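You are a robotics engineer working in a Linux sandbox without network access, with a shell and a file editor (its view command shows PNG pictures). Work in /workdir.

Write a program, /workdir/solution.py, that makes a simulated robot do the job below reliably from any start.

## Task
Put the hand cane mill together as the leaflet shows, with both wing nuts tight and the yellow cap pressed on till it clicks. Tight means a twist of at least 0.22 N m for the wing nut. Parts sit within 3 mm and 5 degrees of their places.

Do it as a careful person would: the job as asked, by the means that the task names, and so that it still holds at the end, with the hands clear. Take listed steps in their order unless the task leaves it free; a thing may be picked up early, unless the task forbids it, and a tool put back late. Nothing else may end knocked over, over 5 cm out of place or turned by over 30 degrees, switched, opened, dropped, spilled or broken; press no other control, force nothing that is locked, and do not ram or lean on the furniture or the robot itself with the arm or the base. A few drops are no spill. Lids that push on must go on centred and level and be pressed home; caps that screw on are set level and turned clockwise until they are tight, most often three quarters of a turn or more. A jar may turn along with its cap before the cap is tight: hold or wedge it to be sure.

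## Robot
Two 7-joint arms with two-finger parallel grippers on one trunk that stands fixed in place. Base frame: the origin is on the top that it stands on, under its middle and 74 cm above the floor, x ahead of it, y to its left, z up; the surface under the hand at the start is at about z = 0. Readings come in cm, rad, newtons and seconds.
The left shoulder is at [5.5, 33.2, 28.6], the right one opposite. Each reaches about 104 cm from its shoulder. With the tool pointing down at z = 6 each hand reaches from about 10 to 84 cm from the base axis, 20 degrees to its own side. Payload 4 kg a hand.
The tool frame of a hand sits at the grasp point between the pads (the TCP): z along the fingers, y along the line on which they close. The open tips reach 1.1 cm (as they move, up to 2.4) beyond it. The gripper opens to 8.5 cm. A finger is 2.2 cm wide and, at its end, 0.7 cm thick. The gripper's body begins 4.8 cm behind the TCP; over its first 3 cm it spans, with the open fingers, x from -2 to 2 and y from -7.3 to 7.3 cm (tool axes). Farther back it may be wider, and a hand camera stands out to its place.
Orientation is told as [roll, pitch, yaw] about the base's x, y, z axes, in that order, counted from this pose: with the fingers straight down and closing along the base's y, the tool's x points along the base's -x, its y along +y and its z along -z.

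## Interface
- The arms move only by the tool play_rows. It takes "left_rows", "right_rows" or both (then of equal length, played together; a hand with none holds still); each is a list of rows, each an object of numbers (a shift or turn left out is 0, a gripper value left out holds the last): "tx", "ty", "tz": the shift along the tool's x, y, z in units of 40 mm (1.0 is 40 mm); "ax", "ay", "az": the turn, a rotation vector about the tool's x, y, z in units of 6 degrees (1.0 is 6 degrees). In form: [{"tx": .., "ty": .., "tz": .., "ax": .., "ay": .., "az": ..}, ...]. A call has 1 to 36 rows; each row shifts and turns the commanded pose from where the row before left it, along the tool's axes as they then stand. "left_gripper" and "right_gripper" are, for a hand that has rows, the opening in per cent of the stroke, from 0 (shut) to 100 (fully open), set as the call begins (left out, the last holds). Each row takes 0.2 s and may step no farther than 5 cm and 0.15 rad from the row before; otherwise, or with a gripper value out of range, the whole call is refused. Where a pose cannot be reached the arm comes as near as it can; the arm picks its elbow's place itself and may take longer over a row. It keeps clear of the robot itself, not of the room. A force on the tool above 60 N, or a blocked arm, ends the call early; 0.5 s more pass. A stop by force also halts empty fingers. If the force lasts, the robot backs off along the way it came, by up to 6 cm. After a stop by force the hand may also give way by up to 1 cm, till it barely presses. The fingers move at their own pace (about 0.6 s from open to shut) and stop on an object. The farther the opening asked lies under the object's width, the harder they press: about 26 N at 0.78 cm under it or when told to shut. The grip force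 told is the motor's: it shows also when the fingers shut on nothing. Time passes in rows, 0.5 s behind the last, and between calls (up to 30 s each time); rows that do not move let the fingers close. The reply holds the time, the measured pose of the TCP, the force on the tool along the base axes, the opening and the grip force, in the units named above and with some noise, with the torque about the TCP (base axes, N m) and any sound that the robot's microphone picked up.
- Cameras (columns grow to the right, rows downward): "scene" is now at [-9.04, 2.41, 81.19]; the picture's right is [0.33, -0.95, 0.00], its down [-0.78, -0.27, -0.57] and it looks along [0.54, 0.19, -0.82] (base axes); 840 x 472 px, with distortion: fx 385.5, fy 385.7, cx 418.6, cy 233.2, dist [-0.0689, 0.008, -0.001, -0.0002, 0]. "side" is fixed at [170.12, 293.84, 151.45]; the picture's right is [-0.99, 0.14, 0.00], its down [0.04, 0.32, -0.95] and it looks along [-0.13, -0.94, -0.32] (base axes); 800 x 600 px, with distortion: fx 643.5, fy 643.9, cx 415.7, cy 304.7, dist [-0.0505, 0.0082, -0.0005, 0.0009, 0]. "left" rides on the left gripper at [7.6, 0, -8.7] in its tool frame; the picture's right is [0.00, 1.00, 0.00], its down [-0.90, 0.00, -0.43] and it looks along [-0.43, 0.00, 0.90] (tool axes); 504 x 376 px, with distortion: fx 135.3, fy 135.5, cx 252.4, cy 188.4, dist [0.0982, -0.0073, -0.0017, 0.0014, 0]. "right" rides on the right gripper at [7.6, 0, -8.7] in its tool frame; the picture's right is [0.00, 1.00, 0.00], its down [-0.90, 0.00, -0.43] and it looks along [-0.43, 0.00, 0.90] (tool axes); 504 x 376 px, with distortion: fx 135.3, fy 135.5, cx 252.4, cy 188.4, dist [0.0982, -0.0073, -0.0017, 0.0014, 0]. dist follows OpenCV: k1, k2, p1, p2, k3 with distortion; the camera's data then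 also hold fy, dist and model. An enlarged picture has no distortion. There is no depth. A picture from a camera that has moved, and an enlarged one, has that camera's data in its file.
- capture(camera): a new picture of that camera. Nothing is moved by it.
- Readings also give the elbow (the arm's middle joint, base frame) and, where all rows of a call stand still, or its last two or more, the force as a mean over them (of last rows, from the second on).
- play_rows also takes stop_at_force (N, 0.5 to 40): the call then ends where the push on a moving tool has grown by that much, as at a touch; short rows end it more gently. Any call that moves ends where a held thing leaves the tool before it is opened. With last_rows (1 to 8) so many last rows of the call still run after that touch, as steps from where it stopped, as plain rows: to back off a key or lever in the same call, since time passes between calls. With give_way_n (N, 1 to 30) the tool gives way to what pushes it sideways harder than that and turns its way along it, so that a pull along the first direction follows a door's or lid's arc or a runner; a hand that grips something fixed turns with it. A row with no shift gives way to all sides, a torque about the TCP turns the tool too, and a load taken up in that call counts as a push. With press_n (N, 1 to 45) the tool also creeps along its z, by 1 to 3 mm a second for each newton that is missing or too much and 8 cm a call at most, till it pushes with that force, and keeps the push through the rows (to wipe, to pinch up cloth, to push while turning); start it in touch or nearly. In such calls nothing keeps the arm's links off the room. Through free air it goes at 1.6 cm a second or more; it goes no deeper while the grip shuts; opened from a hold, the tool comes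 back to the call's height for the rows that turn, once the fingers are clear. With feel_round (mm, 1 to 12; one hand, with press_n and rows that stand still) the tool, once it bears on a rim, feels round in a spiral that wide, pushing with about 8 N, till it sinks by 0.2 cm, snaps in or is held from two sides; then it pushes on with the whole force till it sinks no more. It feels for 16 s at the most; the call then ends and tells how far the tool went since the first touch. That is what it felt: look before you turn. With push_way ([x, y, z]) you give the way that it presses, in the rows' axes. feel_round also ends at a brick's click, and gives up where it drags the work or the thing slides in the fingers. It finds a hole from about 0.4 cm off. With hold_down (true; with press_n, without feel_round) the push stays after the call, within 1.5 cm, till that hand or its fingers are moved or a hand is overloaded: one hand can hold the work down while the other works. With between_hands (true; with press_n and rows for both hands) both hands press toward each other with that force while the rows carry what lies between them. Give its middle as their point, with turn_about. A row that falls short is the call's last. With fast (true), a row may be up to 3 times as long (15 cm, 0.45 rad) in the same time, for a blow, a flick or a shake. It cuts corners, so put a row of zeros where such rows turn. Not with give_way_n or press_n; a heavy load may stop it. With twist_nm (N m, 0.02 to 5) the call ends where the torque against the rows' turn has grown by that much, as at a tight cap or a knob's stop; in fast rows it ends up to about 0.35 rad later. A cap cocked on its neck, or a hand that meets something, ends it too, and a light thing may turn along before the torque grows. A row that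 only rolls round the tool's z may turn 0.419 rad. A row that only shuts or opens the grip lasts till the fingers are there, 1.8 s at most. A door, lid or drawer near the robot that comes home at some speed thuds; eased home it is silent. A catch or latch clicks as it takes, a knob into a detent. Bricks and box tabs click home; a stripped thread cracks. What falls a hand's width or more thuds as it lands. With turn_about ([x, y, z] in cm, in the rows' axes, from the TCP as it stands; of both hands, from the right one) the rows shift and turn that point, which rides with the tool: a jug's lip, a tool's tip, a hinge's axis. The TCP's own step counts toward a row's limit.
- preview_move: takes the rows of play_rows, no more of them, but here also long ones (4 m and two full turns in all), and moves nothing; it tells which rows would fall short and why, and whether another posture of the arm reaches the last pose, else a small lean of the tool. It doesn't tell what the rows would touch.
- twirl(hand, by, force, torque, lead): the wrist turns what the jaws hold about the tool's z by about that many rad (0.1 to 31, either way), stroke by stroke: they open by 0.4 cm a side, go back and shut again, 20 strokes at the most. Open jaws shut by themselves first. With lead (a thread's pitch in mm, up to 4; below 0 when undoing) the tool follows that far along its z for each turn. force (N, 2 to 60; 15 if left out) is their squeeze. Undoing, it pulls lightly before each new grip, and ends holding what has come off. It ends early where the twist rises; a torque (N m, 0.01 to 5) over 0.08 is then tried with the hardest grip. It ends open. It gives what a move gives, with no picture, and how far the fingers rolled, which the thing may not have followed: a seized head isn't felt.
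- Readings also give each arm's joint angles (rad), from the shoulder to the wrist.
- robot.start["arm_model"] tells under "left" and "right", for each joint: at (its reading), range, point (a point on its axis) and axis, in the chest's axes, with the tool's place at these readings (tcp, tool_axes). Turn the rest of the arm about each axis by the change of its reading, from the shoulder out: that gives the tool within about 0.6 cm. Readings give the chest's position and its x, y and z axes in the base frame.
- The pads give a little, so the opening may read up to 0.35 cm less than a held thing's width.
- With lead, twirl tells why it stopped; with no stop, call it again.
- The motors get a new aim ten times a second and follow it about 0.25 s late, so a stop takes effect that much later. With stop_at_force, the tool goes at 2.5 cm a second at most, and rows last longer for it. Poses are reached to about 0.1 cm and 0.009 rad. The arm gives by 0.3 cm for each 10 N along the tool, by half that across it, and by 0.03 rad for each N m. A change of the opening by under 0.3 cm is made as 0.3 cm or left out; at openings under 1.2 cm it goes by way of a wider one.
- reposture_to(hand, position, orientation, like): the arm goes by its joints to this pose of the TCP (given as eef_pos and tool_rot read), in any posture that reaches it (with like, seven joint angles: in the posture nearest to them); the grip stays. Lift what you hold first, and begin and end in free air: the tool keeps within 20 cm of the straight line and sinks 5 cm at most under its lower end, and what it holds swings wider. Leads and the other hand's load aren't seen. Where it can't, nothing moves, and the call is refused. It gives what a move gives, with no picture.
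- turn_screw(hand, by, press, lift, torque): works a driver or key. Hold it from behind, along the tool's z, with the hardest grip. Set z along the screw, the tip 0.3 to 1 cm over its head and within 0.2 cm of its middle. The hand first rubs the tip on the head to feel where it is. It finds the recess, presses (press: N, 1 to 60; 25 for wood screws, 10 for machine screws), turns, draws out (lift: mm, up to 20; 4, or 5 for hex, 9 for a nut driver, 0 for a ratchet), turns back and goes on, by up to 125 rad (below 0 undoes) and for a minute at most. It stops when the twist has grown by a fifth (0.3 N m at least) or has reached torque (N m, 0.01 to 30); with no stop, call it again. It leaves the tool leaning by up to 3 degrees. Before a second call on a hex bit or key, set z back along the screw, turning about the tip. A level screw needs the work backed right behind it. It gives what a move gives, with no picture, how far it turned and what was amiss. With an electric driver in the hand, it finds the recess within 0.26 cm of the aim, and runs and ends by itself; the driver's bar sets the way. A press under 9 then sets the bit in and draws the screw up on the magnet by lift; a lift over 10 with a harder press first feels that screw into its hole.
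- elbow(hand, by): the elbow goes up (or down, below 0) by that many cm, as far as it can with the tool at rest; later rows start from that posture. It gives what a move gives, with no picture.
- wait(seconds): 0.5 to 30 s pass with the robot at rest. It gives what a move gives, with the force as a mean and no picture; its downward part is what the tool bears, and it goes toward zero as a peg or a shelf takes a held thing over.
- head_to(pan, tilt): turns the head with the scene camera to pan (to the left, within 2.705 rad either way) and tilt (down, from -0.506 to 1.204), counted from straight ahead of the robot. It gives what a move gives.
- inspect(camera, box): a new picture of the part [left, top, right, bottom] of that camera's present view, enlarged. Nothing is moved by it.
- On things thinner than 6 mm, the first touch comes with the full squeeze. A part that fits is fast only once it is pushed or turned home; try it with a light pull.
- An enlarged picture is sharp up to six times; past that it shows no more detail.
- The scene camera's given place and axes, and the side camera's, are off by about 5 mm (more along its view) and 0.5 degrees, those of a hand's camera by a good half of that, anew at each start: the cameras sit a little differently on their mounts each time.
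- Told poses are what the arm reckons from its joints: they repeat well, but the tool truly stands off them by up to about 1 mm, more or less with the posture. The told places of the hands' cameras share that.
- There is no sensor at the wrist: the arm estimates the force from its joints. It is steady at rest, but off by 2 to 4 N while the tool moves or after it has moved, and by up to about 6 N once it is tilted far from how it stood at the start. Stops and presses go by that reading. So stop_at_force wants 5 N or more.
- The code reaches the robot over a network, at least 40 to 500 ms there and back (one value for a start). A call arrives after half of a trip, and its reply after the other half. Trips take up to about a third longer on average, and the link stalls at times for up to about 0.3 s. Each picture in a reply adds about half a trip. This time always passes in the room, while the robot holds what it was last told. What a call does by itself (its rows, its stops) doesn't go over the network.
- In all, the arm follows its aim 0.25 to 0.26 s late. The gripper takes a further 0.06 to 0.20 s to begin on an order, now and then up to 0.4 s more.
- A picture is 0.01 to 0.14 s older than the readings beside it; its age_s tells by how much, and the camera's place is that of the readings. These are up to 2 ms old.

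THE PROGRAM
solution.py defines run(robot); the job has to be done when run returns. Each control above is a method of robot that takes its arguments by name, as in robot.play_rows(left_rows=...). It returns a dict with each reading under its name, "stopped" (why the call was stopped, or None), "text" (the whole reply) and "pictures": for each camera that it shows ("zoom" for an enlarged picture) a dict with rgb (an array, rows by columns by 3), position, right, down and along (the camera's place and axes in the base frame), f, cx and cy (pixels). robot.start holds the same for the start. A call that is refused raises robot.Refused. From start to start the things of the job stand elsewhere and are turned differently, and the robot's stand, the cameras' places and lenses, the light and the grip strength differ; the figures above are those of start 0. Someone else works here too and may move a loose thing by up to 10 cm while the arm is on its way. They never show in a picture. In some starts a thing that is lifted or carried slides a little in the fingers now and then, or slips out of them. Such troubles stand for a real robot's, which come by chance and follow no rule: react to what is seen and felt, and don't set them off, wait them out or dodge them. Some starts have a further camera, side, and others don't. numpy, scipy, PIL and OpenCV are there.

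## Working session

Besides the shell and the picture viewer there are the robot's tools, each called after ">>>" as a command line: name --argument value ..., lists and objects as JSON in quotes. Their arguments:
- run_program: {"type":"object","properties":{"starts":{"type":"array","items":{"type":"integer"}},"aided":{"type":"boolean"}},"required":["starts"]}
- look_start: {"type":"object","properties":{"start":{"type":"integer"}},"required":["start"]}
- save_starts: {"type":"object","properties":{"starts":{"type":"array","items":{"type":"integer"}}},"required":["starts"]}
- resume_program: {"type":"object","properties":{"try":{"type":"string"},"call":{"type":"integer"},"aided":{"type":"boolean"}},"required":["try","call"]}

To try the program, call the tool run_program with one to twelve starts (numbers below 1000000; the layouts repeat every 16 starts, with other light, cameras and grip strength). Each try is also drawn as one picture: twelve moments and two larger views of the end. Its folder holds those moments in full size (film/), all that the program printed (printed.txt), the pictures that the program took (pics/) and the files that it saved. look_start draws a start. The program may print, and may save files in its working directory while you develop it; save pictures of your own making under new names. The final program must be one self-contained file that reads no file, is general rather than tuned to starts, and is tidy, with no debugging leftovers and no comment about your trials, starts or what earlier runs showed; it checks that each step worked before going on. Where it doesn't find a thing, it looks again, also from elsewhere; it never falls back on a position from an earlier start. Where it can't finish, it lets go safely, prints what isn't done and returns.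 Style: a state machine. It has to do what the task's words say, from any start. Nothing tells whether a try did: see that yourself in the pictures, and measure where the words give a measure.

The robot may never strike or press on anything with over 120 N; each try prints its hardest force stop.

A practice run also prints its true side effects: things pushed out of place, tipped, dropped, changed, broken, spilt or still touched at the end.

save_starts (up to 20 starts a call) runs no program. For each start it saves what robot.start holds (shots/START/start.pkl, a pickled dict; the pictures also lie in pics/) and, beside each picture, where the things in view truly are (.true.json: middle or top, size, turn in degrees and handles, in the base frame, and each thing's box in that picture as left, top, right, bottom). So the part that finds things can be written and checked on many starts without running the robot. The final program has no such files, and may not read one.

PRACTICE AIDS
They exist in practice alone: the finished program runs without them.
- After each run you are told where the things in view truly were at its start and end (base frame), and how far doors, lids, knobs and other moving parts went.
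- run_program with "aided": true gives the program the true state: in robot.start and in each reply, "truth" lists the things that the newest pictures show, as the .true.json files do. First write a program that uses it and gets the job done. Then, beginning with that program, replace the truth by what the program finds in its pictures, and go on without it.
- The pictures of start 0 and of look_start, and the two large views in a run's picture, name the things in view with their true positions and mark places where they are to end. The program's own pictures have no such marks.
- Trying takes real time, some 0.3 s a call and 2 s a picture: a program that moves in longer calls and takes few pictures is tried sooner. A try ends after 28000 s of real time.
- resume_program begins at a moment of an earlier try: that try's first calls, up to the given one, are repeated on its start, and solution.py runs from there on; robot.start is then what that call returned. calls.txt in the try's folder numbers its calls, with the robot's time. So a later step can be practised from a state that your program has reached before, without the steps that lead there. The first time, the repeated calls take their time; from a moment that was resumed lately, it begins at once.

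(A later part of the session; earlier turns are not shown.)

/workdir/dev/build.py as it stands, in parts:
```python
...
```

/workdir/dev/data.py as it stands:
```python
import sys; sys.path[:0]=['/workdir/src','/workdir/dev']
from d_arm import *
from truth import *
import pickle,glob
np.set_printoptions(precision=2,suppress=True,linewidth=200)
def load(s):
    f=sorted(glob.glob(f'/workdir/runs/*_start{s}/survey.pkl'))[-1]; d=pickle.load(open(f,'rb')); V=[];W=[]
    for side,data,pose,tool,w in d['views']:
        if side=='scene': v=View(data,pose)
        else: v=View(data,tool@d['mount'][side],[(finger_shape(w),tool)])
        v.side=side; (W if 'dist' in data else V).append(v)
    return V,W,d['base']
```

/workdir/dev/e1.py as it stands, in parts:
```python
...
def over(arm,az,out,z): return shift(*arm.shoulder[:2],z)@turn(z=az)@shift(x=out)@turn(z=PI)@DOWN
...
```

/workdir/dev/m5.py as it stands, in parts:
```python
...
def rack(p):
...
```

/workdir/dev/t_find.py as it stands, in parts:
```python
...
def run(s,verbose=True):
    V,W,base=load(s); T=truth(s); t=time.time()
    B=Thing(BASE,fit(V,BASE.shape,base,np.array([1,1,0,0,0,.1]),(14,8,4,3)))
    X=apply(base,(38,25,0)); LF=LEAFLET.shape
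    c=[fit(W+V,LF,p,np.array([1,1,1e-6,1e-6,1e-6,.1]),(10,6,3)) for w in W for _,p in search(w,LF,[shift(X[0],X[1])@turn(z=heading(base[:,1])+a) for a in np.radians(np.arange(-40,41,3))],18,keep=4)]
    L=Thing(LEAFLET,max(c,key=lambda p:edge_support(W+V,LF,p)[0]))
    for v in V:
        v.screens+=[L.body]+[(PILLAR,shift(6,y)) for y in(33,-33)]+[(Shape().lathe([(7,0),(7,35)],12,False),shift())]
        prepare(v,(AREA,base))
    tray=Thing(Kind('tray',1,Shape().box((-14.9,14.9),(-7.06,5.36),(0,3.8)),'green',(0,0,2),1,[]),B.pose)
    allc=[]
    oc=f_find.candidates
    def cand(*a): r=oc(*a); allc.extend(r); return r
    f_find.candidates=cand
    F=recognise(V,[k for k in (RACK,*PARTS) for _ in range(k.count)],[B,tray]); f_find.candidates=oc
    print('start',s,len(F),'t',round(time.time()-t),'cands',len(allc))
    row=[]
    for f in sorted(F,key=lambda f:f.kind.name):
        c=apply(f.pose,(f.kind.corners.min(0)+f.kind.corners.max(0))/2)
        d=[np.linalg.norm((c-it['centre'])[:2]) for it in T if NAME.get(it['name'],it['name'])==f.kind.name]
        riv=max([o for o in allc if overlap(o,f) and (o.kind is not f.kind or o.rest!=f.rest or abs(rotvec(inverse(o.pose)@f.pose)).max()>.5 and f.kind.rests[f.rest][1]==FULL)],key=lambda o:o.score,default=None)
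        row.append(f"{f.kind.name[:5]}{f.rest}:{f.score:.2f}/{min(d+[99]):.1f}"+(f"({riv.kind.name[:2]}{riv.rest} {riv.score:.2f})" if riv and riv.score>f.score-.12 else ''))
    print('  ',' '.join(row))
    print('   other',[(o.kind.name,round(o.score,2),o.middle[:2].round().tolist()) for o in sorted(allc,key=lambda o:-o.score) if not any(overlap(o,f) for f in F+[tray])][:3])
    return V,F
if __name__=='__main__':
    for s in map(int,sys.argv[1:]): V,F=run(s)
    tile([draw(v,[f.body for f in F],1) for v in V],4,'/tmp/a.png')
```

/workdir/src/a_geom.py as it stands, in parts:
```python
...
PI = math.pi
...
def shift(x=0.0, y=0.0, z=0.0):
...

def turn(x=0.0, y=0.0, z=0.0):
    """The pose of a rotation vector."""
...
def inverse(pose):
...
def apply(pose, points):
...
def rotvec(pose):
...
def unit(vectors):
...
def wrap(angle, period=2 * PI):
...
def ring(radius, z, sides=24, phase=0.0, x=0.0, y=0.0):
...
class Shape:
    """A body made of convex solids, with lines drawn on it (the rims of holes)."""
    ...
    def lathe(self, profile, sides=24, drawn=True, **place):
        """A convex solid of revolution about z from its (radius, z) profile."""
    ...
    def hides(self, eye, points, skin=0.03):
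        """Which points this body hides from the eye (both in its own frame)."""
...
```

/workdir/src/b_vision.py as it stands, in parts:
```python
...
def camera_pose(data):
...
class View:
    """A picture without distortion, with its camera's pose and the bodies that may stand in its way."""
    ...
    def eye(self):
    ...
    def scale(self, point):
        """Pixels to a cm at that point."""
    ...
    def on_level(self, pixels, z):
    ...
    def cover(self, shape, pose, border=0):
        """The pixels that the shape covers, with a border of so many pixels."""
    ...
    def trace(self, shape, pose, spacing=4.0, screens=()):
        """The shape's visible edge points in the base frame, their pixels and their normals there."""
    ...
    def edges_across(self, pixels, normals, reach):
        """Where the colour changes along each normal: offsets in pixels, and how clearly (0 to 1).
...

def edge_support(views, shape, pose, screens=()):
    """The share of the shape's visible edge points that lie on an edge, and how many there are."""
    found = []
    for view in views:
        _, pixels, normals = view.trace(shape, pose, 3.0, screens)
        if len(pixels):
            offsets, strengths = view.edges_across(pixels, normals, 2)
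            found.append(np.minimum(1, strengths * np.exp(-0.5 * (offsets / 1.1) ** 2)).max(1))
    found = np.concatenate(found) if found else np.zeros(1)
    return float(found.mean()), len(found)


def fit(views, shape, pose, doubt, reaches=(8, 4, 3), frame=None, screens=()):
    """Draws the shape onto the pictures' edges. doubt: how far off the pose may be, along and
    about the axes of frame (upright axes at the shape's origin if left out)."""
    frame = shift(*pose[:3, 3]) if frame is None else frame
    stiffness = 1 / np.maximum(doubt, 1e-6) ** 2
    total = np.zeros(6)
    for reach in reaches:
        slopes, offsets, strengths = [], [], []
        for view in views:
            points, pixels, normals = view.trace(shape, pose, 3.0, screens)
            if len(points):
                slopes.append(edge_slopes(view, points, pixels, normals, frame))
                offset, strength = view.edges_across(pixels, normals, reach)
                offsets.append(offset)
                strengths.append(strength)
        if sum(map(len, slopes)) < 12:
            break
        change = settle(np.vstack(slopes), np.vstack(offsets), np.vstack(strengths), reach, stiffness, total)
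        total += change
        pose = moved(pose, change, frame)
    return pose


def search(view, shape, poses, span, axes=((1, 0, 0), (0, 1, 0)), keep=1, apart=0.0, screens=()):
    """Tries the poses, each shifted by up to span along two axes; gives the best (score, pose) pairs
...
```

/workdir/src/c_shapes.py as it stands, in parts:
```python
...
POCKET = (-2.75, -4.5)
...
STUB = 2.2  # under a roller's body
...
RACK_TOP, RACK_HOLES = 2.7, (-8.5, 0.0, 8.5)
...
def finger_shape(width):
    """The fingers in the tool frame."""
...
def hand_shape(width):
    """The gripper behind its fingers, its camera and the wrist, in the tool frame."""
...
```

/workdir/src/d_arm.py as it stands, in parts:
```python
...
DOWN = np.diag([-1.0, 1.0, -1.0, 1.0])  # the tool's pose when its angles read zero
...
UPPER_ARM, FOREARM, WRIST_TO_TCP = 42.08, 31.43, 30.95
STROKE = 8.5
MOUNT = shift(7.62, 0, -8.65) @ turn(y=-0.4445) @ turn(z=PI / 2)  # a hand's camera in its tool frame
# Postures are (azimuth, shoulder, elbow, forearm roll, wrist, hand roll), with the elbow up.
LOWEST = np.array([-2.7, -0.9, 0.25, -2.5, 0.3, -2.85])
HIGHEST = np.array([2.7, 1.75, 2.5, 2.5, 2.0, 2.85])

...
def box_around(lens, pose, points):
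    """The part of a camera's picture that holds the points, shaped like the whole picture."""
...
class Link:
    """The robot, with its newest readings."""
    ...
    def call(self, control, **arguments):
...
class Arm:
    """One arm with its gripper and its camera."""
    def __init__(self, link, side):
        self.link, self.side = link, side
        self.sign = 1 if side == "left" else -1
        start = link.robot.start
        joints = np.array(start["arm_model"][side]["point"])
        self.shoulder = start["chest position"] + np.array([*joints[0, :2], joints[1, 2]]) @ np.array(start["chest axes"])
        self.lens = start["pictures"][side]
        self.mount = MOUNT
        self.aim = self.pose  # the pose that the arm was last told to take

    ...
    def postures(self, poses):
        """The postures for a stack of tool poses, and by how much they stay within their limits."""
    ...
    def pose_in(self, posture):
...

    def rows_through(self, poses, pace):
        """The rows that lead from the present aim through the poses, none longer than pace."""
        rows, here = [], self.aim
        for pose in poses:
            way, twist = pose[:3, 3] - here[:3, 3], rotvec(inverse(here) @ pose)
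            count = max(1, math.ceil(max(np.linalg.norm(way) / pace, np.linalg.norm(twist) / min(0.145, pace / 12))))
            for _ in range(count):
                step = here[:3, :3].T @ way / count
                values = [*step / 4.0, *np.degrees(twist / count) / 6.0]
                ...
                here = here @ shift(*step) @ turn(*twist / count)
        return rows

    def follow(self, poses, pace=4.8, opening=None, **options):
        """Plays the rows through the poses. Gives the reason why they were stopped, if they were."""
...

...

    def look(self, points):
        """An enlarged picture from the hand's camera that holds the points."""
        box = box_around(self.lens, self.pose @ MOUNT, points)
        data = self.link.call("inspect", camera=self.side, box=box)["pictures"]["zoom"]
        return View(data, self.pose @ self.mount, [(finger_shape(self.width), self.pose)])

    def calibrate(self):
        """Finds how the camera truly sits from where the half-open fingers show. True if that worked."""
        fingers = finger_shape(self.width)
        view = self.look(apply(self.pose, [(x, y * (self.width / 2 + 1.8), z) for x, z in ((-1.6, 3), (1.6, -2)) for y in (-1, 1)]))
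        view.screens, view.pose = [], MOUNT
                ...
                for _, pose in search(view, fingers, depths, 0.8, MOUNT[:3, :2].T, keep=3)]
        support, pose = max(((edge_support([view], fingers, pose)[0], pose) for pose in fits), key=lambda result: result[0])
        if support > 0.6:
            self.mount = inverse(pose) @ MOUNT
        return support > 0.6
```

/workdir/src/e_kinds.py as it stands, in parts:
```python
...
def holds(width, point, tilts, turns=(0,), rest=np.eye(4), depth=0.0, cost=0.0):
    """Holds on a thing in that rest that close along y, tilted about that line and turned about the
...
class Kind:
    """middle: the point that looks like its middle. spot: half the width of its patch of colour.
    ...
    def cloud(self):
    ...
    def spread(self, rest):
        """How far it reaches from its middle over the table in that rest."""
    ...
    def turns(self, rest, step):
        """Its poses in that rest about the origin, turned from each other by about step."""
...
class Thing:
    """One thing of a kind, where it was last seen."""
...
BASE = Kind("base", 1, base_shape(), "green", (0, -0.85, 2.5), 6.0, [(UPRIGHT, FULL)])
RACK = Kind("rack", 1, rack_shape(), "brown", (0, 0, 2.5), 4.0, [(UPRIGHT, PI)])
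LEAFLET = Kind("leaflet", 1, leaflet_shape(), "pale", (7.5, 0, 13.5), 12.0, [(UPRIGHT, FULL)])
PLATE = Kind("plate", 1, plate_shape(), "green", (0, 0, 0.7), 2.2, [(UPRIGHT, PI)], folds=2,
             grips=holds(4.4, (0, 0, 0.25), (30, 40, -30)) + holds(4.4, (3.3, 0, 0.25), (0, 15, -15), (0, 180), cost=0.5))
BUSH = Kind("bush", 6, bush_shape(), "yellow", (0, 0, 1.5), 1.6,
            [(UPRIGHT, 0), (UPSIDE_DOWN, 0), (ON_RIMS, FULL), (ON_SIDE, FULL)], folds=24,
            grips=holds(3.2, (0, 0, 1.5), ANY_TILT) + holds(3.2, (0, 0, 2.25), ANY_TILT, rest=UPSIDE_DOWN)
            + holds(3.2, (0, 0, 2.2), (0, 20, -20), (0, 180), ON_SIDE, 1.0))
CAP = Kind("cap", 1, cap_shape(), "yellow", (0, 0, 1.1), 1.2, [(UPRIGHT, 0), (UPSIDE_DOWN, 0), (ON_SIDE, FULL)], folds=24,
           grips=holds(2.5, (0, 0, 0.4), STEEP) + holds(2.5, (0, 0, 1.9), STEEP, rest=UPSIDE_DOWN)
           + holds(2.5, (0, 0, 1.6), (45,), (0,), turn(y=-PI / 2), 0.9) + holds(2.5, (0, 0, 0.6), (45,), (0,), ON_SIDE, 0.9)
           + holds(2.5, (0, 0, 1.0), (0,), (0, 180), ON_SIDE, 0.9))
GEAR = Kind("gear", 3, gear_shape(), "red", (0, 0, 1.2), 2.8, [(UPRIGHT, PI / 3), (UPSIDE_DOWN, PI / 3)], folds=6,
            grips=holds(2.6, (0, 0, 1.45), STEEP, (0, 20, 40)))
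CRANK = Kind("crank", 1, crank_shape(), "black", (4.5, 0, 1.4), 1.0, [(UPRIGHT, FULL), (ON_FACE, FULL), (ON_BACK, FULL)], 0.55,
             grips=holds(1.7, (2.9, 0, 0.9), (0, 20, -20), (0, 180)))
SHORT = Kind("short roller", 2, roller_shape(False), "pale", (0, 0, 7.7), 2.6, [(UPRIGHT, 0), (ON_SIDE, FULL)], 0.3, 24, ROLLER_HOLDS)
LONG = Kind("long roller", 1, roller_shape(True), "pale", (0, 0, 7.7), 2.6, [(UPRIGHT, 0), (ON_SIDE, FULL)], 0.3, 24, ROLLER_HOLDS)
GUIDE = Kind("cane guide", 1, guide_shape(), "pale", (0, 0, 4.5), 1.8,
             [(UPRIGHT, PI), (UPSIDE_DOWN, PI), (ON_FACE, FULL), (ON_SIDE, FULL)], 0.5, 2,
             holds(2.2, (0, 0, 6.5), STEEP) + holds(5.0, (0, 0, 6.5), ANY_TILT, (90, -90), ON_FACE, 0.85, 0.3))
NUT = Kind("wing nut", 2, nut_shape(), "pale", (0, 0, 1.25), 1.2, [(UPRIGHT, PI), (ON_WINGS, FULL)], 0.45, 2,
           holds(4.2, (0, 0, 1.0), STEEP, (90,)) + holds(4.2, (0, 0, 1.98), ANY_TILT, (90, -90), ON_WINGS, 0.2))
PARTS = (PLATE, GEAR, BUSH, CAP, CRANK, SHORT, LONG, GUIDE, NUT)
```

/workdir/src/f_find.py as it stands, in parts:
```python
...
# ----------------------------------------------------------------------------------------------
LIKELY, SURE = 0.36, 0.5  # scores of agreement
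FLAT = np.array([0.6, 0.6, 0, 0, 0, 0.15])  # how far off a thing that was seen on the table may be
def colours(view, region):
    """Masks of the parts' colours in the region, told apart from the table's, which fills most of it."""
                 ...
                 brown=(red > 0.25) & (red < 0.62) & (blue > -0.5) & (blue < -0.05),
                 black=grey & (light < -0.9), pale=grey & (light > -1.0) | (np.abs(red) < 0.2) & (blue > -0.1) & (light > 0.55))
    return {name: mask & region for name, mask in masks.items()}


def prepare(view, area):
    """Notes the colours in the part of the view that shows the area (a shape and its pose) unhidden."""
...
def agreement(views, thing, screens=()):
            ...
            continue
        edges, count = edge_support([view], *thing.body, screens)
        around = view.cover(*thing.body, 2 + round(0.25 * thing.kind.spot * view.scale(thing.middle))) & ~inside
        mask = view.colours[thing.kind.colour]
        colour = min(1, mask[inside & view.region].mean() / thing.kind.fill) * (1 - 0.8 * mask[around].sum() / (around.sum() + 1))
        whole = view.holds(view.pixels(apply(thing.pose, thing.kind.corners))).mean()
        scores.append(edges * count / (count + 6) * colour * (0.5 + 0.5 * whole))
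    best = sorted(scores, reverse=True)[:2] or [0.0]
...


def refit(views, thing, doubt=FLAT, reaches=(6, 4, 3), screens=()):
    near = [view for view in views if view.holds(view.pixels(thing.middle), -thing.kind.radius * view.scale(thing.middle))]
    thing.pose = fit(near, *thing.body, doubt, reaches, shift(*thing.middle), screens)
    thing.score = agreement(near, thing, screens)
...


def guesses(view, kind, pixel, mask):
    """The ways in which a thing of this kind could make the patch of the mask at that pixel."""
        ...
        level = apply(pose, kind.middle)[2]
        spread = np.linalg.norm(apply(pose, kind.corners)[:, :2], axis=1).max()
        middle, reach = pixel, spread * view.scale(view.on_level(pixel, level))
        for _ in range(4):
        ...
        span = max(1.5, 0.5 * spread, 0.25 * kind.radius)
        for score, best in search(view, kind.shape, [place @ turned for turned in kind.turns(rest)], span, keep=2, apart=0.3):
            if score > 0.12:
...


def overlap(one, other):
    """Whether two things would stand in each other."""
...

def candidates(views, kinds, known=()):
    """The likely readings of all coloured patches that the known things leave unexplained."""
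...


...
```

```bash
cd /workdir && python3 - <<'E'
p='src/d_arm.py'; s=open(p).read()
s=s.replace("HIGHEST = np.array([2.7, 1.75, 2.5, 2.5, 2.0, 2.85])","HIGHEST = np.array([2.7, 1.75, 2.52, 2.5, 2.0, 2.85])")
s=s.replace('''    def rows_through(self''','''    def over(self, azimuth, out, z):
        """The pose that points down at that place about the shoulder, with the camera on the far side."""
        return shift(*self.shoulder[:2], z) @ turn(z=azimuth) @ shift(x=out) @ turn(z=PI) @ DOWN

    def raised(self, pose, level):
        """The pose lifted straight up to that level, or as far as the arm reaches."""
        poses = np.array([shift(z=rise) @ pose for rise in np.linspace(0, max(0.0, level - pose[2, 3]), 13)])
        return poses[max(0, np.argmin([*(self.postures(poses)[1] > 0), False]) - 1)]

    def swing(self, start, goal, hump):
        """Poses a row apart on the joints' own way from start to goal, with the arm leant back by hump on the way."""
        first, last = self.postures(np.array([start, goal]))[0]
        lean_back = hump * np.array([0, -1, 0, 0, 1, 0])
        count = 4
        while True:
            poses = [self.pose_in(first + (last - first) * t + lean_back * math.sin(PI * t)) for t in np.linspace(0, 1, count + 1)]
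            steps = [inverse(one) @ other for one, other in zip(poses, poses[1:])]
            longest = max(max(np.linalg.norm(step[:3, 3]) / PACE, np.linalg.norm(rotvec(step)) / TURN_PACE) for step in steps)
            if longest < 1:
                return [start, *poses[1:-1], goal]
            count = math.ceil(count * longest + 0.3)

    def rows_through(self''')
s=s.replace("STROKE = 8.5\n","STROKE = 8.5\nPACE, TURN_PACE = 4.8, 0.145  # the longest row\n")
s=s.replace("min(0.145, pace / 12)","min(TURN_PACE, pace / 12)").replace("def follow(self, poses, pace=4.8,","def follow(self, poses, pace=PACE,")
s=s.replace("View(data, self.pose @ self.mount, [(finger_shape(self.width), self.pose)])","View(data, self.pose @ self.mount, [(finger_shape(round(self.width, 1)), self.pose)])")
open(p,'w').write(s)
E
cat > src/g_world.py <<'E'
from f_find import *  # DEV


# ----------------------------------------------------------------------------------------------
# What stands on the table, and the ways over it
# ----------------------------------------------------------------------------------------------
COLUMN = Shape().lathe([(5.0, 0), (5.0, 60)], 16, False)  # the foot and upper link of an arm
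MAST = Shape().lathe([(7.0, 0), (7.0, 60)], 16, False)
UNSEEN_HEIGHT = 28.0  # what is kept clear while the table isn't known


@functools.lru_cache(64)
def hand_points(*widths):
    """Points on the fingers at these openings, and on the rest of the hand at the last."""
    return np.vstack([finger_shape(width).cloud(0.7) for width in widths]), hand_shape(widths[-1]).cloud(1.5)


class Relief:
    """The heights of the bodies over the table, widened by each of four margins."""
    CELL, CORNER, SIZE = 0.2, np.array([-40.0, -100.0]), (800, 1050)
    MARGINS = (0.12, 0.5, 1.2, 2.5)

    def __init__(self, bodies, floor=0.0):
        solids = [apply(pose, corners) for shape, pose in bodies for corners in shape.corners]
        self.heights = np.full((len(self.MARGINS), *self.SIZE), floor, np.float32)
        for corners in sorted(solids, key=lambda corners: corners[:, 2].max()):
            top = max(floor, float(corners[:, 2].max()))
            outline = cv2.convexHull(np.round((corners[:, 1::-1] - self.CORNER[::-1]) / self.CELL * 8).astype(np.int32))
            for heights, margin in zip(self.heights, self.MARGINS):
                cv2.fillConvexPoly(heights, outline, top, shift=3)
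                cv2.polylines(heights, [outline], True, top, round(2 * margin / self.CELL), shift=3)

    def gaps(self, poses, points):
        """For each margin and pose, how high the lowest of the points stays over the heights."""
        gaps = []
        for start in range(0, len(poses), 200):
            placed = np.asarray(poses[start:start + 200], np.float32)[:, :3] @ np.c_[points, np.ones(len(points))].T.astype(np.float32)
            x, y = (np.clip((placed[:, k] - self.CORNER[k]) / self.CELL + 0.5, 0, self.SIZE[k] - 1).astype(int) for k in (0, 1))
            gaps.append((placed[:, 2] - self.heights[:, x, y]).min(2))
        return np.hstack(gaps)

    def crowding(self, poses, *widths):
        """What it costs to lower the hand to each pose: more the closer it comes to anything, infinite where it touches."""
        fingers, hand = (self.gaps(poses, points) for points in hand_points(*widths))
        costs = (fingers[1] < 0.1) + 0.3 * (fingers[2] < 0.1) + (hand[2] < 1.0) + 0.3 * (hand[3] < 2.0)
        return np.where((fingers[0] < 0.1) | (hand[1] < 0.4), np.inf, costs)

    def room(self):
        """For each cell, how far off the nearest body stands."""
        return cv2.distanceTransform((self.heights[0] == 0).astype(np.uint8), cv2.DIST_L2, 5) * self.CELL


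class World:
    """All that is known of the table."""

    def __init__(self, arms):
        self.arms = arms
        self.robot = [(MAST, shift()), *((COLUMN, shift(*arm.shoulder[:2])) for arm in arms)]
        self.base = self.rack = self.leaflet = None
        self.loose, self.seated = [], []
        self.surveyed = False

    @property
    def things(self):
        return [thing for thing in (self.base, self.rack, self.leaflet, *self.loose, *self.seated) if thing]

    def bodies(self, without=None):
        return [*self.robot, *(thing.body for thing in self.things if thing is not without)]

    def relief(self, without=None):
        return Relief(self.bodies(without), 0.0 if self.surveyed else UNSEEN_HEIGHT)

    def route(self, arm, goal, widths, load=None):
        """The poses of a short and clear way to the goal: straight up, across, straight down."""
        relief = self.relief(load)
        points = list(hand_points(*widths))
        if load:
            points.append(apply(inverse(arm.pose) @ load.pose, load.kind.cloud))
        points, ways = np.vstack(points), []
        for level, hump in itertools.product((0, 10, 15, 20, 25, 30, 35, 41, 48), (0, 0.2, 0.45)):
            start, end = arm.raised(arm.aim, level), arm.raised(goal, level)
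            length = start[2, 3] - arm.aim[2, 3] + end[2, 3] - goal[2, 3] + 60 * hump
            if ways and length > min(cost for cost, _ in ways):
                continue
            poses = np.array(arm.swing(start, end, hump))
            between = (poses[1:] + poses[:-1]) / 2
            gaps = relief.gaps(np.concatenate([poses, between]), points)
            near = (gaps < np.array(relief.MARGINS)[:, None]).sum(1)
            ways.append((length + near @ (3000, 300, 30, 8), [start, start, *poses, end, end, goal]))
        return min(ways, key=lambda way: way[0])[1]

    def free_spots(self, spread, without, count=8):
        """Places among the things, and so on the table, with much room round them."""
        room = self.relief(without).room()
        among = np.zeros(room.shape, np.uint8)
        feet = np.vstack([thing.corners[thing.corners[:, 2] < 1.0, :2] for thing in self.things])
        cv2.fillConvexPoly(among, cv2.convexHull(((feet - Relief.CORNER) / Relief.CELL)[:, ::-1].astype(np.int32)), 1)
        room = np.minimum(room, 2 * cv2.distanceTransform(among, cv2.DIST_L2, 5) * Relief.CELL - 2.0)
        spots = []
        while len(spots) < count and room.max() > spread + 1.5:
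            cell = np.unravel_index(room.argmax(), room.shape)
            spots.append(Relief.CORNER + np.array(cell) * Relief.CELL)
            cv2.circle(room, (int(cell[1]), int(cell[0])), round(9 / Relief.CELL), 0, -1)
        return spots
E
cat > src/h_plan.py <<'E'
from g_world import *  # DEV


# ----------------------------------------------------------------------------------------------
# Choosing the arm and the hold, and where a part has to be set down to be taken anew
# ----------------------------------------------------------------------------------------------
REGRIP = 4.0  # the cost of setting a part down on the way


class Leg:
    """One carry. grasp: the tool's pose in the thing's frame. end: the thing's pose at the end, and
    rest its way of lying there, or None at its seat."""

    def __init__(self, arm, hold, grasp, end, rest):
        self.arm, self.hold, self.grasp, self.end, self.rest = arm, hold, grasp, end, rest


def reach_costs(arm, poses, rise):
    """How hard it is for the arm to come down to each pose from so much higher."""
    margin = np.minimum(arm.postures(poses)[1], arm.postures(shift(z=rise) @ poses)[1])
    return np.where(margin > 0, 2.5 * np.maximum(0, 1 - margin / 0.4) ** 2, np.inf)


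def hold_costs(world, relief, kind, poses, rise=7.0, sweep=(0.0,), upright=0.5):
    """The cost of each hold on the thing at each pose, by pose, arm, hold and turn that leaves it alike.
    The hand has to be able to turn it there through the angles of sweep. upright weighs the tool's lean."""
    costs = np.full((len(poses), len(world.arms), len(kind.holds), len(kind.alike)), np.inf)
    for index, hold in enumerate(kind.holds):
        cost = hold.cost
        for angle in sweep:
            tools = (np.array(poses) @ turn(z=angle))[:, None] @ kind.alike @ hold.pose
            reach = np.array([reach_costs(arm, tools, rise) for arm in world.arms])
            level = (np.abs(tools[..., 2, 1]) < 0.1) & (tools[..., 2, 2] < -0.3) & np.isfinite(reach).any(0)
            crowding = np.full(level.shape, np.inf)
            if level.any():
                crowding[level] = relief.crowding(tools[level], hold.width, hold.opening)
            cost = np.maximum(cost, hold.cost + reach + crowding + upright * np.arccos(np.clip(-tools[..., 2, 2], -1, 1)) ** 2)
        costs[:, :, index] = np.moveaxis(cost, 0, 1)
    return costs


def stands(world, thing):
    """The (pose, rest) pairs in which the thing can be set down."""
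    kind = thing.kind
    if kind in (SHORT, LONG):
        holes = [world.rack.pose @ shift(x=x, z=RACK_TOP - STUB) for x in RACK_HOLES] if world.rack else []
        others = [other.middle for other in world.loose if other is not thing]
        return [(hole, 0) for hole in holes if all(np.linalg.norm((other - hole[:3, 3])[:2]) > 6 for other in others)]
    return [(shift(*spot) @ pose, rest) for rest in range(len(kind.rests))
            for spot in world.free_spots(kind.spread(rest), thing) for pose in kind.turns(rest, PI / 4)]


def plan(world, thing, seat, shunned=()):
    """The cost of bringing the thing to the seat, and the first leg. The shunned holds count as poor."""
    kind, relief = thing.kind, world.relief(thing)
    taking = hold_costs(world, relief, kind, [thing.pose])[0] + np.array([3.0 * shunned.count(hold) for hold in kind.holds])[:, None]
    ends = [(pose, None) for pose in seat.poses(world)]
    leaving = hold_costs(world, relief, kind, [pose for pose, _ in ends], seat.rise, seat.sweep, seat.upright)
    totals = taking.min(2) + leaving.min(3)
    if totals.min() > REGRIP and stands(world, thing):
        stops = stands(world, thing)
        standing = hold_costs(world, relief, kind, [pose for pose, _ in stops])
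        onward = leaving.min((0, 3))
        for _ in range(3):
            remaining = REGRIP + (standing.min(3) + onward).min((1, 2))
            onward = np.minimum(onward, (standing.min(3) + remaining[:, None, None]).min(0))
        ends, leaving = ends + stops, np.concatenate([leaving, standing + remaining[:, None, None, None]])
        totals = taking.min(2) + leaving.min(3)
    end, arm, hold = np.unravel_index(totals.argmin(), totals.shape)
    taken, left = kind.alike[taking[arm, hold].argmin()], kind.alike[leaving[end, arm, hold].argmin()]
    pose, rest = ends[end]
    return totals.min(), Leg(world.arms[arm], kind.holds[hold], taken @ kind.holds[hold].pose, pose @ left @ inverse(taken), rest)
E
cat > dev/fake.py <<'E'
import sys; sys.path[:0]=['/workdir/dev']
from data import *
from h_plan import *
import t_find,os
class FR:
    def __init__(s,n): s.start=pickle.load(open(f'/workdir/shots/{n}/start.pkl','rb'))
KN={k.name:k for k in (BASE,RACK,LEAFLET,*PARTS)}
def world(s):
    link=Link(FR(s)); W=World([Arm(link,'left'),Arm(link,'right')])
    f=f'/tmp/w{s}.pkl'
    if not os.path.exists(f):
        V,F,B,L=t_find.run(s); pickle.dump([(t.kind.name,t.pose,t.rest) for t in F+[B,L]],open(f,'wb'))
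    for n,p,r in pickle.load(open(f,'rb')):
        t=Thing(KN[n],p,r)
        if n in('base','rack','leaflet'): setattr(W,n,t)
        else: W.loose.append(t)
    W.surveyed=True
    return W
E
sed -i 's/    return V,F$/    return V,F,B,L/; s/V,F=run(s)/V,F,B,L=run(s)/' dev/t_find.py
python3 - <<'E'
p='/workdir/src/f_find.py'; s=open(p).read()
s=s.replace("        spread = np.linalg.norm(apply(pose, kind.corners)[:, :2], axis=1).max()\n","        spread = kind.spread(rest)\n")
s=s.replace("""        for score, best in search(view, kind.shape, [place @ turned for turned in kind.turns(rest)], span, keep=2, apart=0.3):""",
"""        poses = [place @ turned for turned in kind.turns(rest, min(0.26, 0.75 / spread))]
        for score, best in search(view, kind.shape, poses, span, keep=2, apart=0.3):""")
open(p,'w').write(s)
E
cat > dev/t_plan.py <<'E'
import sys; sys.path[:0]=['/workdir/dev']
from fake import *
import time
class Seat:
    def __init__(s,kind,x,y,z,rise=6,sweep=(0.,),upright=1.5,yaws=(0,)): s.kind,s.at,s.rise,s.sweep,s.upright,s.yaws=kind,shift(x,y,z),rise,sweep,upright,yaws
    def poses(s,w): return [w.base.pose@s.at@turn(z=a) for a in s.yaws]
S=[Seat(BUSH,x,0,3.3) for x in(0,-5.5,5.5)]+[Seat(GUIDE,*POCKET,2.6),Seat(LONG,0,0,3.6),Seat(SHORT,-5.5,0,3.6),Seat(SHORT,5.5,0,3.6),Seat(PLATE,0,0,14.2,11)]
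S+=[Seat(BUSH,x,0,14.3,10) for x in(0,-5.5,5.5)]+[Seat(NUT,x,0,15.6,5,-np.arange(7)*PI/6,1000,np.arange(6)*PI/6) for x in(-12.5,12.5)]
S+=[Seat(GEAR,x,0,16.8,8,(-.55,0,.55)) for x in(0,-5.5,5.5)]+[Seat(CRANK,0,0,19.2,5,(-.55,0,.55)),Seat(CAP,0,0,21.35,upright=1000)]
for s in map(int,sys.argv[1:]):
    W=world(s); t0=time.time(); out=[]
    for seat in S:
        c=[t for t in W.loose if t.kind is seat.kind]
        if not c: out.append(seat.kind.name+' missing'); continue
        th=min(c,key=lambda t:plan(W,t,seat)[0]); o=seat.kind.name[:5]
        for k in range(5):
            cost,leg=plan(W,th,seat)
            if not np.isfinite(cost): o+=' FAIL'; break
            tilt=lambda T:round(math.degrees(math.acos(min(1,-T[2,2]))))
            o+=f" {leg.arm.side[0]}{cost:.1f}({tilt(th.pose@leg.grasp)}>{tilt(leg.end@leg.grasp)})"
            th.pose=leg.end; th.rest=leg.rest
            if leg.rest is None: break
        W.loose.remove(th); th.pose=seat.poses(W)[0]; W.seated.append(th); out.append(o)
    print(s,round(time.time()-t0),'; '.join(out))
E
(python3 dev/t_plan.py 0 1 2 3 > /tmp/o1 2>&1 &) ; python3 dev/t_plan.py 4 5 6 7 8 2>&1 | grep -v "^  \|^start"; sleep 5; grep -v "^  \|^start" /tmp/o1
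```

```text
4 4 bush r0.0(0>0); bush r0.2(20>20); bush r0.2(20>20); cane  l10.3(50>40) l2.3(55>35); long  l0.0(0>0); short l0.0(0>0); short FAIL; plate l1.4(15>15); bush l0.8(20>20); bush l0.6(0>0); bush r1.9(20>20); wing  FAIL; wing  FAIL; gear l0.6(0>0); gear l0.5(20>20); gear l1.5(20>20); crank l0.5(20>20); cap l0.3(0>0)
5 4 bush r0.0(0>0); bush l0.2(20>20); bush l0.2(20>20); cane  l0.0(0>0); long  r3.0(25>65); short l0.0(0>0); short l0.0(0>0); plate l1.4(15>15); bush r0.8(20>20); bush r0.8(20>20); bush l0.8(20>20); wing  l8.3(47>66) l0.3(0>0); wing  l11.7(20>20) l7.3(47>66) l0.3(0>0); gear l0.6(0>0); gear l0.5(20>20); gear r5.3(20>20) l0.6(20>20); crank l0.3(20>20); cap l5.2(20>20) l1.1(0>0)
6 3 bush r0.2(0>0); bush r0.2(20>20); bush r0.2(20>20); cane  l1.0(22>22); long  r0.0(0>0); short l0.3(20>20); short l1.1(20>20); plate r3.3(15>15); bush r0.8(20>20); bush r0.8(20>20); bush r1.7(0>0); wing  l8.1(47>66) l0.7(0>0); wing  l16.9(20>20) l12.5(47>66) l3.7(0>0); gear l2.0(20>20); gear l0.9(20>20); gear l2.6(40>40); crank l2.7(20>20); cap l1.0(0>0)
7 4 bush r0.0(0>0); bush r0.2(20>20); bush r0.2(20>20); cane  l0.2(0>0); long  r0.0(0>0); short r0.0(0>0); short l0.3(20>20); plate l1.5(15>15); bush r0.8(20>20); bush r0.6(0>0); bush missing; wing  l8.6(47>66) l0.3(0>0); wing  l9.6(47>66) l1.0(0>0); gear l1.8(20>20); gear l1.4(20>20); gear r4.3(20>20); crank l0.6(0>0); cap l5.3(20>20) r0.6(0>0)
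8 4 bush r0.0(0>0); bush l0.2(20>20); bush r0.2(20>20); cane  l0.2(20>20); long  r3.9(70>20); short r0.0(0>0); short FAIL; plate l1.7(15>15); bush r0.8(20>20); bush l0.6(0>0); bush missing; wing  l8.1(47>66) l0.3(0>0); wing  l10.9(0>0) l6.9(47>66) l0.3(0>0); gear l0.6(0>0); gear l0.5(20>20); gear l3.3(40>40); crank l0.3(0>0); cap l5.5(20>20) l1.2(0>0)
0 5 bush r0.0(0>0); bush l0.2(20>20); bush r0.2(20>20); cane  l0.0(0>0); long  r0.2(20>20); short r0.0(0>0); short l5.8(45>45) l0.0(0>0); plate l5.1(0>0); bush r0.8(20>20); bush l0.8(20>20); bush l1.1(43>20); wing  l11.2(0>0) l7.1(47>66) l0.3(0>0); wing  FAIL; gear l0.6(0>0); gear l0.5(20>20); gear l2.7(20>20); crank l0.3(0>0); cap l6.3(40>40) l1.2(0>0)
1 7 bush l0.2(0>0); bush l0.2(20>20); bush l0.2(20>20); cane  l0.0(0>0); long  l0.0(0>0); short r0.0(0>0); short l9.1(25>65) l0.0(0>0); plate FAIL; bush r1.1(20>20); bush l1.1(20>20); bush l6.8(40>50) l1.9(43>47); wing  l11.8(0>0) r7.8(47>66) r0.3(0>0); wing  l14.2(40>40) r9.4(47>66) r1.2(0>0); gear l0.6(0>0); gear l0.5(20>20); gear l0.5(20>20); crank l0.3(0>0); cap l0.3(0>0)
2 4 bush r0.0(0>0); bush l0.2(20>20); bush l0.2(20>20); cane  r0.0(0>0); long  l0.2(20>20); short r0.0(0>0); short l0.2(20>20); plate l1.4(15>15); bush r0.8(20>20); bush r0.6(0>0); bush r1.9(20>20); wing  l10.2(47>66) l0.4(0>0); wing  l13.5(0>0) l9.2(47>66) l0.4(0>0); gear l0.6(0>0); gear l0.5(20>20); gear l0.7(20>20); crank l0.3(0>0); cap l0.3(0>0)
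3 4 bush r0.0(0>0); bush r0.2(20>20); bush r0.2(20>20); cane  l0.5(0>0); long  r0.0(0>0); short r0.0(0>0); short l0.2(20>20); plate l3.0(15>15); bush r0.8(20>20); bush r0.8(20>20); bush l0.8(20>20); wing  l9.3(47>66) r0.3(0>0); wing  l14.8(20>20) l20.0(47>66) r10.9(0>0) l6.3(20>20) l1.9(0>0); gear l1.1(20>20); gear l0.6(20>20); gear r3.1(20>20); crank FAIL; cap l5.3(20>20) r0.5(0>0)
```

```bash
cd /workdir && python3 - <<'E'
p='src/b_vision.py'; s=open(p).read()
a=s.index('def edge_support'); b=s.index('def fit(')
s=s[:a]+'''def edge_hits(views, shape, pose, screens=()):
    """For each visible edge point of the shape, how well it lies on an edge of the picture (0 to 1)."""
    hits = [np.zeros(0)]
    for view in views:
        _, pixels, normals = view.trace(shape, pose, 3.0, screens)
        if len(pixels):
            offsets, strengths = view.edges_across(pixels, normals, 2)
            hits.append(np.minimum(1, strengths * np.exp(-0.5 * (offsets / 1.1) ** 2)).max(1))
    return np.concatenate(hits)


def edge_support(views, shape, pose, screens=()):
    """The share of the shape's visible edges that the pictures show. A few points count for less."""
    hits = edge_hits(views, shape, pose, screens)
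    return float(hits.sum() / (len(hits) + 6))


'''+s[b:]
open(p,'w').write(s)
p='src/d_arm.py'; s=open(p).read()
s=s.replace("edge_support([view], fingers, pose)[0]","edge_support([view], fingers, pose)")
s=s.replace("""        if support > 0.6:
            self.mount = inverse(pose) @ MOUNT
        return support > 0.6""","""        if support > max(0.5, self.mount_support):
            self.mount, self.mount_support = inverse(pose) @ MOUNT, support""")
s=s.replace('''half-open fingers show. True if that worked."""''','''half-open fingers show."""''')
s=s.replace("        self.mount = MOUNT\n","        self.mount, self.mount_support = MOUNT, 0.0\n        self.parked = False\n")
s=s.replace("        fingers = finger_shape(self.width)\n","        fingers = finger_shape(round(self.width, 2))\n")
s=s.replace('''    def look(self, points):
        """An enlarged picture from the hand's camera that holds the points."""
        box = box_around(self.lens, self.pose @ MOUNT, points)
        data = self.link.call("inspect", camera=self.side, box=box)["pictures"]["zoom"]
''','''    def look(self, points=None):
        """A picture from the hand's camera: the whole of it, or an enlarged part that holds the points."""
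        if points is None:
            data = self.link.call("capture", camera=self.side)["pictures"][self.side]
        else:
            data = self.link.call("inspect", camera=self.side, box=box_around(self.lens, self.pose @ MOUNT, points))["pictures"]["zoom"]
''')
open(p,'w').write(s)
p='src/f_find.py'; s=open(p).read()
s=s.replace("        edges, count = edge_support([view], *thing.body, screens)\n","")
s=s.replace("edges * count / (count + 6) * colour","edge_support([view], *thing.body, screens) * colour")
s=s.replace("LIKELY, SURE = 0.36, 0.5","LIKELY, SURE = 0.36, 0.55")
s=s.replace('''                 black=grey &''','''                 table=(np.abs(red) < 0.12) & (np.abs(blue) < 0.13) & (light > -0.75),
                 black=grey &''')
s=s.replace('''        whole = view.holds(''','''        colour *= min(1, 0.4 + 3 * view.colours["table"][around].sum() / (around.sum() + 1))
        whole = view.holds(''')
s=s.replace('''def refit(views, thing, doubt=FLAT, reaches=(6, 4, 3), screens=()):
    near = [view for view in views if view.holds(view.pixels(thing.middle), -thing.kind.radius * view.scale(thing.middle))]
''','''def showing(views, thing):
    return [view for view in views if view.holds(view.pixels(thing.middle), -thing.kind.radius * view.scale(thing.middle))]


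def refit(views, thing, doubt=FLAT, reaches=(6, 4, 3), screens=()):
    near = showing(views, thing)
''')
a=s.index('def candidates(')
s=s[:a]+'''def candidates(view, views, kinds, known=()):
    """The likely readings of the view's coloured patches that the known things leave unexplained, fitted to all views."""
    found = []
    for colour in dict.fromkeys(kind.colour for kind in kinds):
        alike = [kind for kind in kinds if kind.colour == colour]
        size = min(kind.spot for kind in alike) * view.scale(view.on_level(view.size / 2, 0))
        mask, fresh = view.colours[colour].astype(np.uint8), [*known, *found]
        for _ in range(14):
            for thing in fresh:
                if thing.score > SURE:
                    mask[view.cover(*thing.body, 4)] = 0
            fill = cv2.GaussianBlur(mask.astype(np.float32), (0, 0), 0.9 * size)
            if fill.max() < 0.13:
                break
            pixel = np.array(np.unravel_index(fill.argmax(), fill.shape)[::-1])
            tried = sorted((guess for kind in alike for guess in guesses(view, kind, pixel, mask)), key=lambda guess: -guess.score)
            cv2.circle(mask, pixel.tolist(), int(1.8 * size), 0, -1)
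            fresh = [refit(views, guess) for guess in tried[:6] if guess.score > max(0.25, 0.6 * tried[0].score)]
            found += fresh
    return found


def rivals(thing, pool):
    """The readings of the thing's place that agree with the pictures nearly as well as it does."""
    return [other for other in pool if other.score > 0.8 * thing.score and overlap(thing, other)]


def choose(views, pool, wanted, known=()):
    """The things of the wanted kinds (one entry for each thing) that the pool of readings holds.
    Of rival readings the one wins that explains the most edges."""
    wanted, found = list(wanted), []
    pool = sorted((thing for thing in pool if thing.score > LIKELY), key=lambda thing: -thing.score)
    while pool := [thing for thing in pool if thing.kind in wanted and not any(overlap(thing, other) for other in [*known, *found])]:
        near = showing(views, pool[0])
        found.append(max(rivals(pool[0], pool), key=lambda thing: (edge_hits(near, *thing.body) - 0.5).sum()))
        wanted.remove(found[-1].kind)
    return found
'''
open(p,'w').write(s)
E
cat > src/i_rig.py <<'E'
from h_plan import *  # DEV


# ----------------------------------------------------------------------------------------------
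# Moving about, and looking over the table
# ----------------------------------------------------------------------------------------------
LOOKING_HEIGHT, LOOKING_WIDTH = 38.0, 4.0
WORK_AREA = Shape().box((-68, 68), (-34, 36), (0, 12), False)  # about the base
TRAY = Kind("tray", 1, Shape().box((-14.9, 14.9), (-7.06, 5.36), (0, 3.8)), "green", (0, 0, 2), 1, [])


class Setback(Exception):
    """A step did not go as it should."""


class Rig:
    """Both arms in their world. Only one works at a time, the other waits out of its way."""

    def __init__(self, robot):
        self.link = Link(robot)
        self.arms = [Arm(self.link, "left"), Arm(self.link, "right")]
        self.world = World(self.arms)

    def travel(self, arm, goal, opening=None, load=None):
        for other in self.arms:
            if other is not arm and not other.parked:
                self.park(other)
        arm.parked = False
        self.go(arm, goal, opening, load)

    def park(self, arm):
        self.go(arm, arm.over(1.0 if arm.sign > 0 else -0.8, 30, 46), LOOKING_WIDTH)
        arm.parked = True

    def go(self, arm, goal, opening, load=None):
        widths = [round(width, 1) for width in sorted([arm.width, arm.width if opening is None else opening])]
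        stopped = arm.follow(self.world.route(arm, goal, widths, load), opening=opening)
        if stopped:
            raise Setback(f"the {arm.side} arm was stopped on its way ({stopped})")

    def viewpoint(self, point, slant, taken=()):
        """The arm and pose from which the point shows at that angle from the vertical, apart from the taken eyes."""
        relief, options = self.world.relief(), []
        for arm in self.arms:
            poses = np.array([arm.over(azimuth, out, LOOKING_HEIGHT) for azimuth in np.arange(-1.7, 1.75, 0.1) for out in range(24, 62, 3)])
            eyes = (poses @ MOUNT)[:, :3, 3]
            sights = unit(point - eyes)
            ahead = np.einsum("nij,ni->nj", poses[:, :3, :3], sights)
            costs = 10 * np.abs(np.arccos(-sights[:, 2]) - slant) + 0.2 * reach_costs(arm, poses, 0) + 0.3 * arm.parked
            costs += 10 * (np.abs(ahead[:, 0]) > 0.33) + 0.005 * np.linalg.norm(poses[:, :3, 3] - arm.aim[:3, 3], axis=1)
            costs += 3 * relief.crowding(poses, LOOKING_WIDTH) + sum(3.0 * (np.linalg.norm(eyes - eye, axis=1) < 14) for eye in taken)
            options += [(cost, arm, pose) for cost, pose in zip(costs, poses) if np.isfinite(cost)]
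        options.sort(key=lambda option: option[0])
        bodies = [*self.world.robot, *(thing.body for thing in self.world.things if np.linalg.norm((thing.middle - point)[:2]) > 2)]
        for _, arm, pose in options[:60]:
            if not any(shape.hides(*apply(inverse(place), [apply(pose, MOUNT[:3, 3])]), apply(inverse(place), [point]))[0] for shape, place in bodies):
                return arm, pose
        return options[0][1:]

    def look_from(self, arm, pose, points):
        self.travel(arm, pose, LOOKING_WIDTH)
        if arm.mount_support < 0.75:
            arm.calibrate()
        return arm.look(points)

    def find_base(self):
        """Looks for the mill's base with the head, in several ways if need be."""
        for pan in (None, 0.0, 0.7, -0.7):
            if pan is not None:
                self.link.call("head_to", pan=pan, tilt=1.0)
            data = self.link.call("capture", camera="scene")["pictures"]["scene"]
            view = View(data, camera_pose(data))
            red, green, blue = np.moveaxis(view.smooth + 4, 2, 0)
            fill = cv2.GaussianBlur(((green > 1.25 * red) & (green > 1.05 * blue)).astype(np.float32), (0, 0), 18)
            place = shift(*view.on_level(np.unravel_index(fill.argmax(), fill.shape)[::-1], 2.5)[:2])
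            poses = [fit([view], BASE.shape, pose, FLAT * 1.5, (5, 3, 2))
                     for _, pose in search(view, BASE.shape, [place @ pose for pose in BASE.turns(0, PI / 36)], 9, keep=6)]
            support, pose = max(((edge_support([view], BASE.shape, pose), pose) for pose in poses), key=lambda result: result[0])
            print("base", round(support, 2))  # DEV
            if support > 0.3:
                self.world.base = Thing(BASE, pose)
                return view
        raise Setback("the mill's base is not to be seen")

    def find_leaflet(self, wide, views):
        """The leaflet stands behind the base on the spout's side and faces the work."""
        base = self.world.base.pose
        poses = [base @ shift(38, 25) @ turn(z=PI / 2 + angle) for angle in np.radians(np.arange(-40, 41, 3))]
        poses = [fit(wide + views, LEAFLET.shape, pose, FLAT * 1.5, (10, 6, 3))
                 for view in wide for _, pose in search(view, LEAFLET.shape, poses, 18, keep=4)]
        self.world.leaflet = Thing(LEAFLET, max(poses, key=lambda pose: edge_support(wide + views, LEAFLET.shape, pose)))

    def scan(self, points):
        """Pictures of the table round the points from above, in an order that spares ways."""
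        stops = [(*self.viewpoint(point, 0.0), point) for point in points]
        stops.sort(key=lambda stop: (stop[0].parked, -stop[0].sign, -stop[0].sign * stop[0].postures(stop[1])[0][0]))
        return [self.look_from(arm, pose, point + ring(19, 0, 8)) for arm, pose, point in stops]

    def recognise(self, views, wanted):
        """Finds the wanted things in the views, and looks at the doubtful ones again from the side."""
        world = self.world
        known = [*world.things, Thing(TRAY, world.base.pose)]
        screens = [*world.robot, world.leaflet.body, *(thing.body for thing in world.seated)]
        kinds, pool = list(dict.fromkeys(wanted)), []
        for view in views:
            view.screens += screens
            prepare(view, (WORK_AREA, world.base.pose))
        for view in views:
            pool += candidates(view, views, kinds, known + pool)
        for thing in choose(views, pool, wanted, known):
            others = rivals(thing, pool)
            if thing.score < SURE or any(differ(thing, other) for other in others):
                size = max(5.0, thing.kind.radius + 2)
                view = self.look_from(*self.viewpoint(thing.middle, 0.6), [thing.middle + size * way for way in (*np.eye(3), *-np.eye(3))])
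                view.screens += screens
                views.append(prepare(view, (WORK_AREA, world.base.pose)))
                near = [refit(views, other) for other in pool if overlap(thing, other)]
                apart = [other for other in pool if other not in near]
                pool += candidates(view, views, [kind for kind in kinds if kind.colour == thing.kind.colour], known + apart)
        self.debug = views, pool  # DEV
        return choose(views, pool, wanted, known)
E
cat >> src/f_find.py <<'E'


def differ(one, other):
    """Whether two readings tell of different things, or of one that lies another way."""
    if one.kind is not other.kind or one.rest != other.rest:
        return True
    period = one.kind.rests[one.rest][1]
    return period >= PI and abs(wrap(rotvec(one.pose @ inverse(other.pose))[2], period)) > 0.4
E
cat > dev/hooks.py <<'E'
import pickle,io,sys,time
np.set_printoptions(precision=2,suppress=True,linewidth=200)
def _names():
    g=globals(); return {id(v):k for k,v in g.items() if isinstance(v,(type,Kind,Shape)) or type(v).__name__=='function'}|{id(h):('H',k,i) for k,v in g.items() if isinstance(v,Kind) for i,h in enumerate(v.holds)}|{id(v.shape):('S',k) for k,v in g.items() if isinstance(v,Kind)}|{id(h):('E',i) for i,h in enumerate(g.get('SEATS',()))}
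def snapshot(obj,path,robot=None):
    N=_names()
    class P(pickle.Pickler):
        def persistent_id(s,o):
            if robot is not None and o is robot: return 'ROBOT'
            if type(o).__name__=='View': return ('V',o.rgb,o.focal,o.middle,o.pose,o.screens)
            return N.get(id(o))
    P(open(path,'wb')).dump(obj)
def restore(path,robot=None):
    g=globals()
    class U(pickle.Unpickler):
        def persistent_load(s,k):
            if k=='ROBOT': return robot
            if isinstance(k,str): return g[k]
            if k[0]=='V': return View(dict(rgb=k[1],f=k[2],cx=k[3][0],cy=k[3][1]),k[4],k[5])
            if k[0]=='E': return g['SEATS'][k[1]]
            return g[k[1]].holds[k[2]] if k[0]=='H' else g[k[1]].shape
    return U(open(path,'rb')).load()
_call=Link.call
def _counted(self,control,**kw):
    self.n=getattr(self,'n',0)+1
    return _call(self,control,**kw)
Link.call=_counted
E
cat > dev/e2.py <<'E'
def survey(rig):
    W=rig.world
    for a in rig.arms: rig.park(a)
    scene=rig.find_base(); base=W.base.pose
    views=rig.scan([apply(base,(x,y,0)) for x in(46,23) for y in(-11,13)])
    a=[a for a in rig.arms if not a.parked][0]
    wide=[scene,a.look()]
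    views+=rig.scan([apply(base,(x,y,0)) for x in(0,-23,-46) for y in(-11,13)])
    W.base.pose=fit(views,BASE.shape,base,FLAT*1.5,(14,8,4,3))
    rig.find_leaflet(wide,views)
    t=time.process_time()
    found=rig.recognise(views,[k for k in(RACK,*PARTS) for _ in range(k.count)])
    print('cpu',round(time.process_time()-t),'views',len(views),'found',len(found),'cal',[round(a.mount_support,2) for a in rig.arms])
    W.rack=next((t for t in found if t.kind is RACK),None); W.loose=[t for t in found if t.kind is not RACK]; W.surveyed=True
    snapshot((W.things,wide,*rig.debug),'views.pkl'); del rig.debug
def run(robot):
    rig=Rig(robot); survey(rig)
    snapshot(rig,'rig.pkl',robot); print('calls',rig.link.n)
E
sed -i 's/if not l.rstrip().endswith(.# DEV.)\]/if not (l.rstrip().endswith("# DEV") and (not args or l.startswith("from ")))]/' dev/build.py && python3 dev/build.py dev/hooks.py dev/e2.py
```

```text
1237 lines
```

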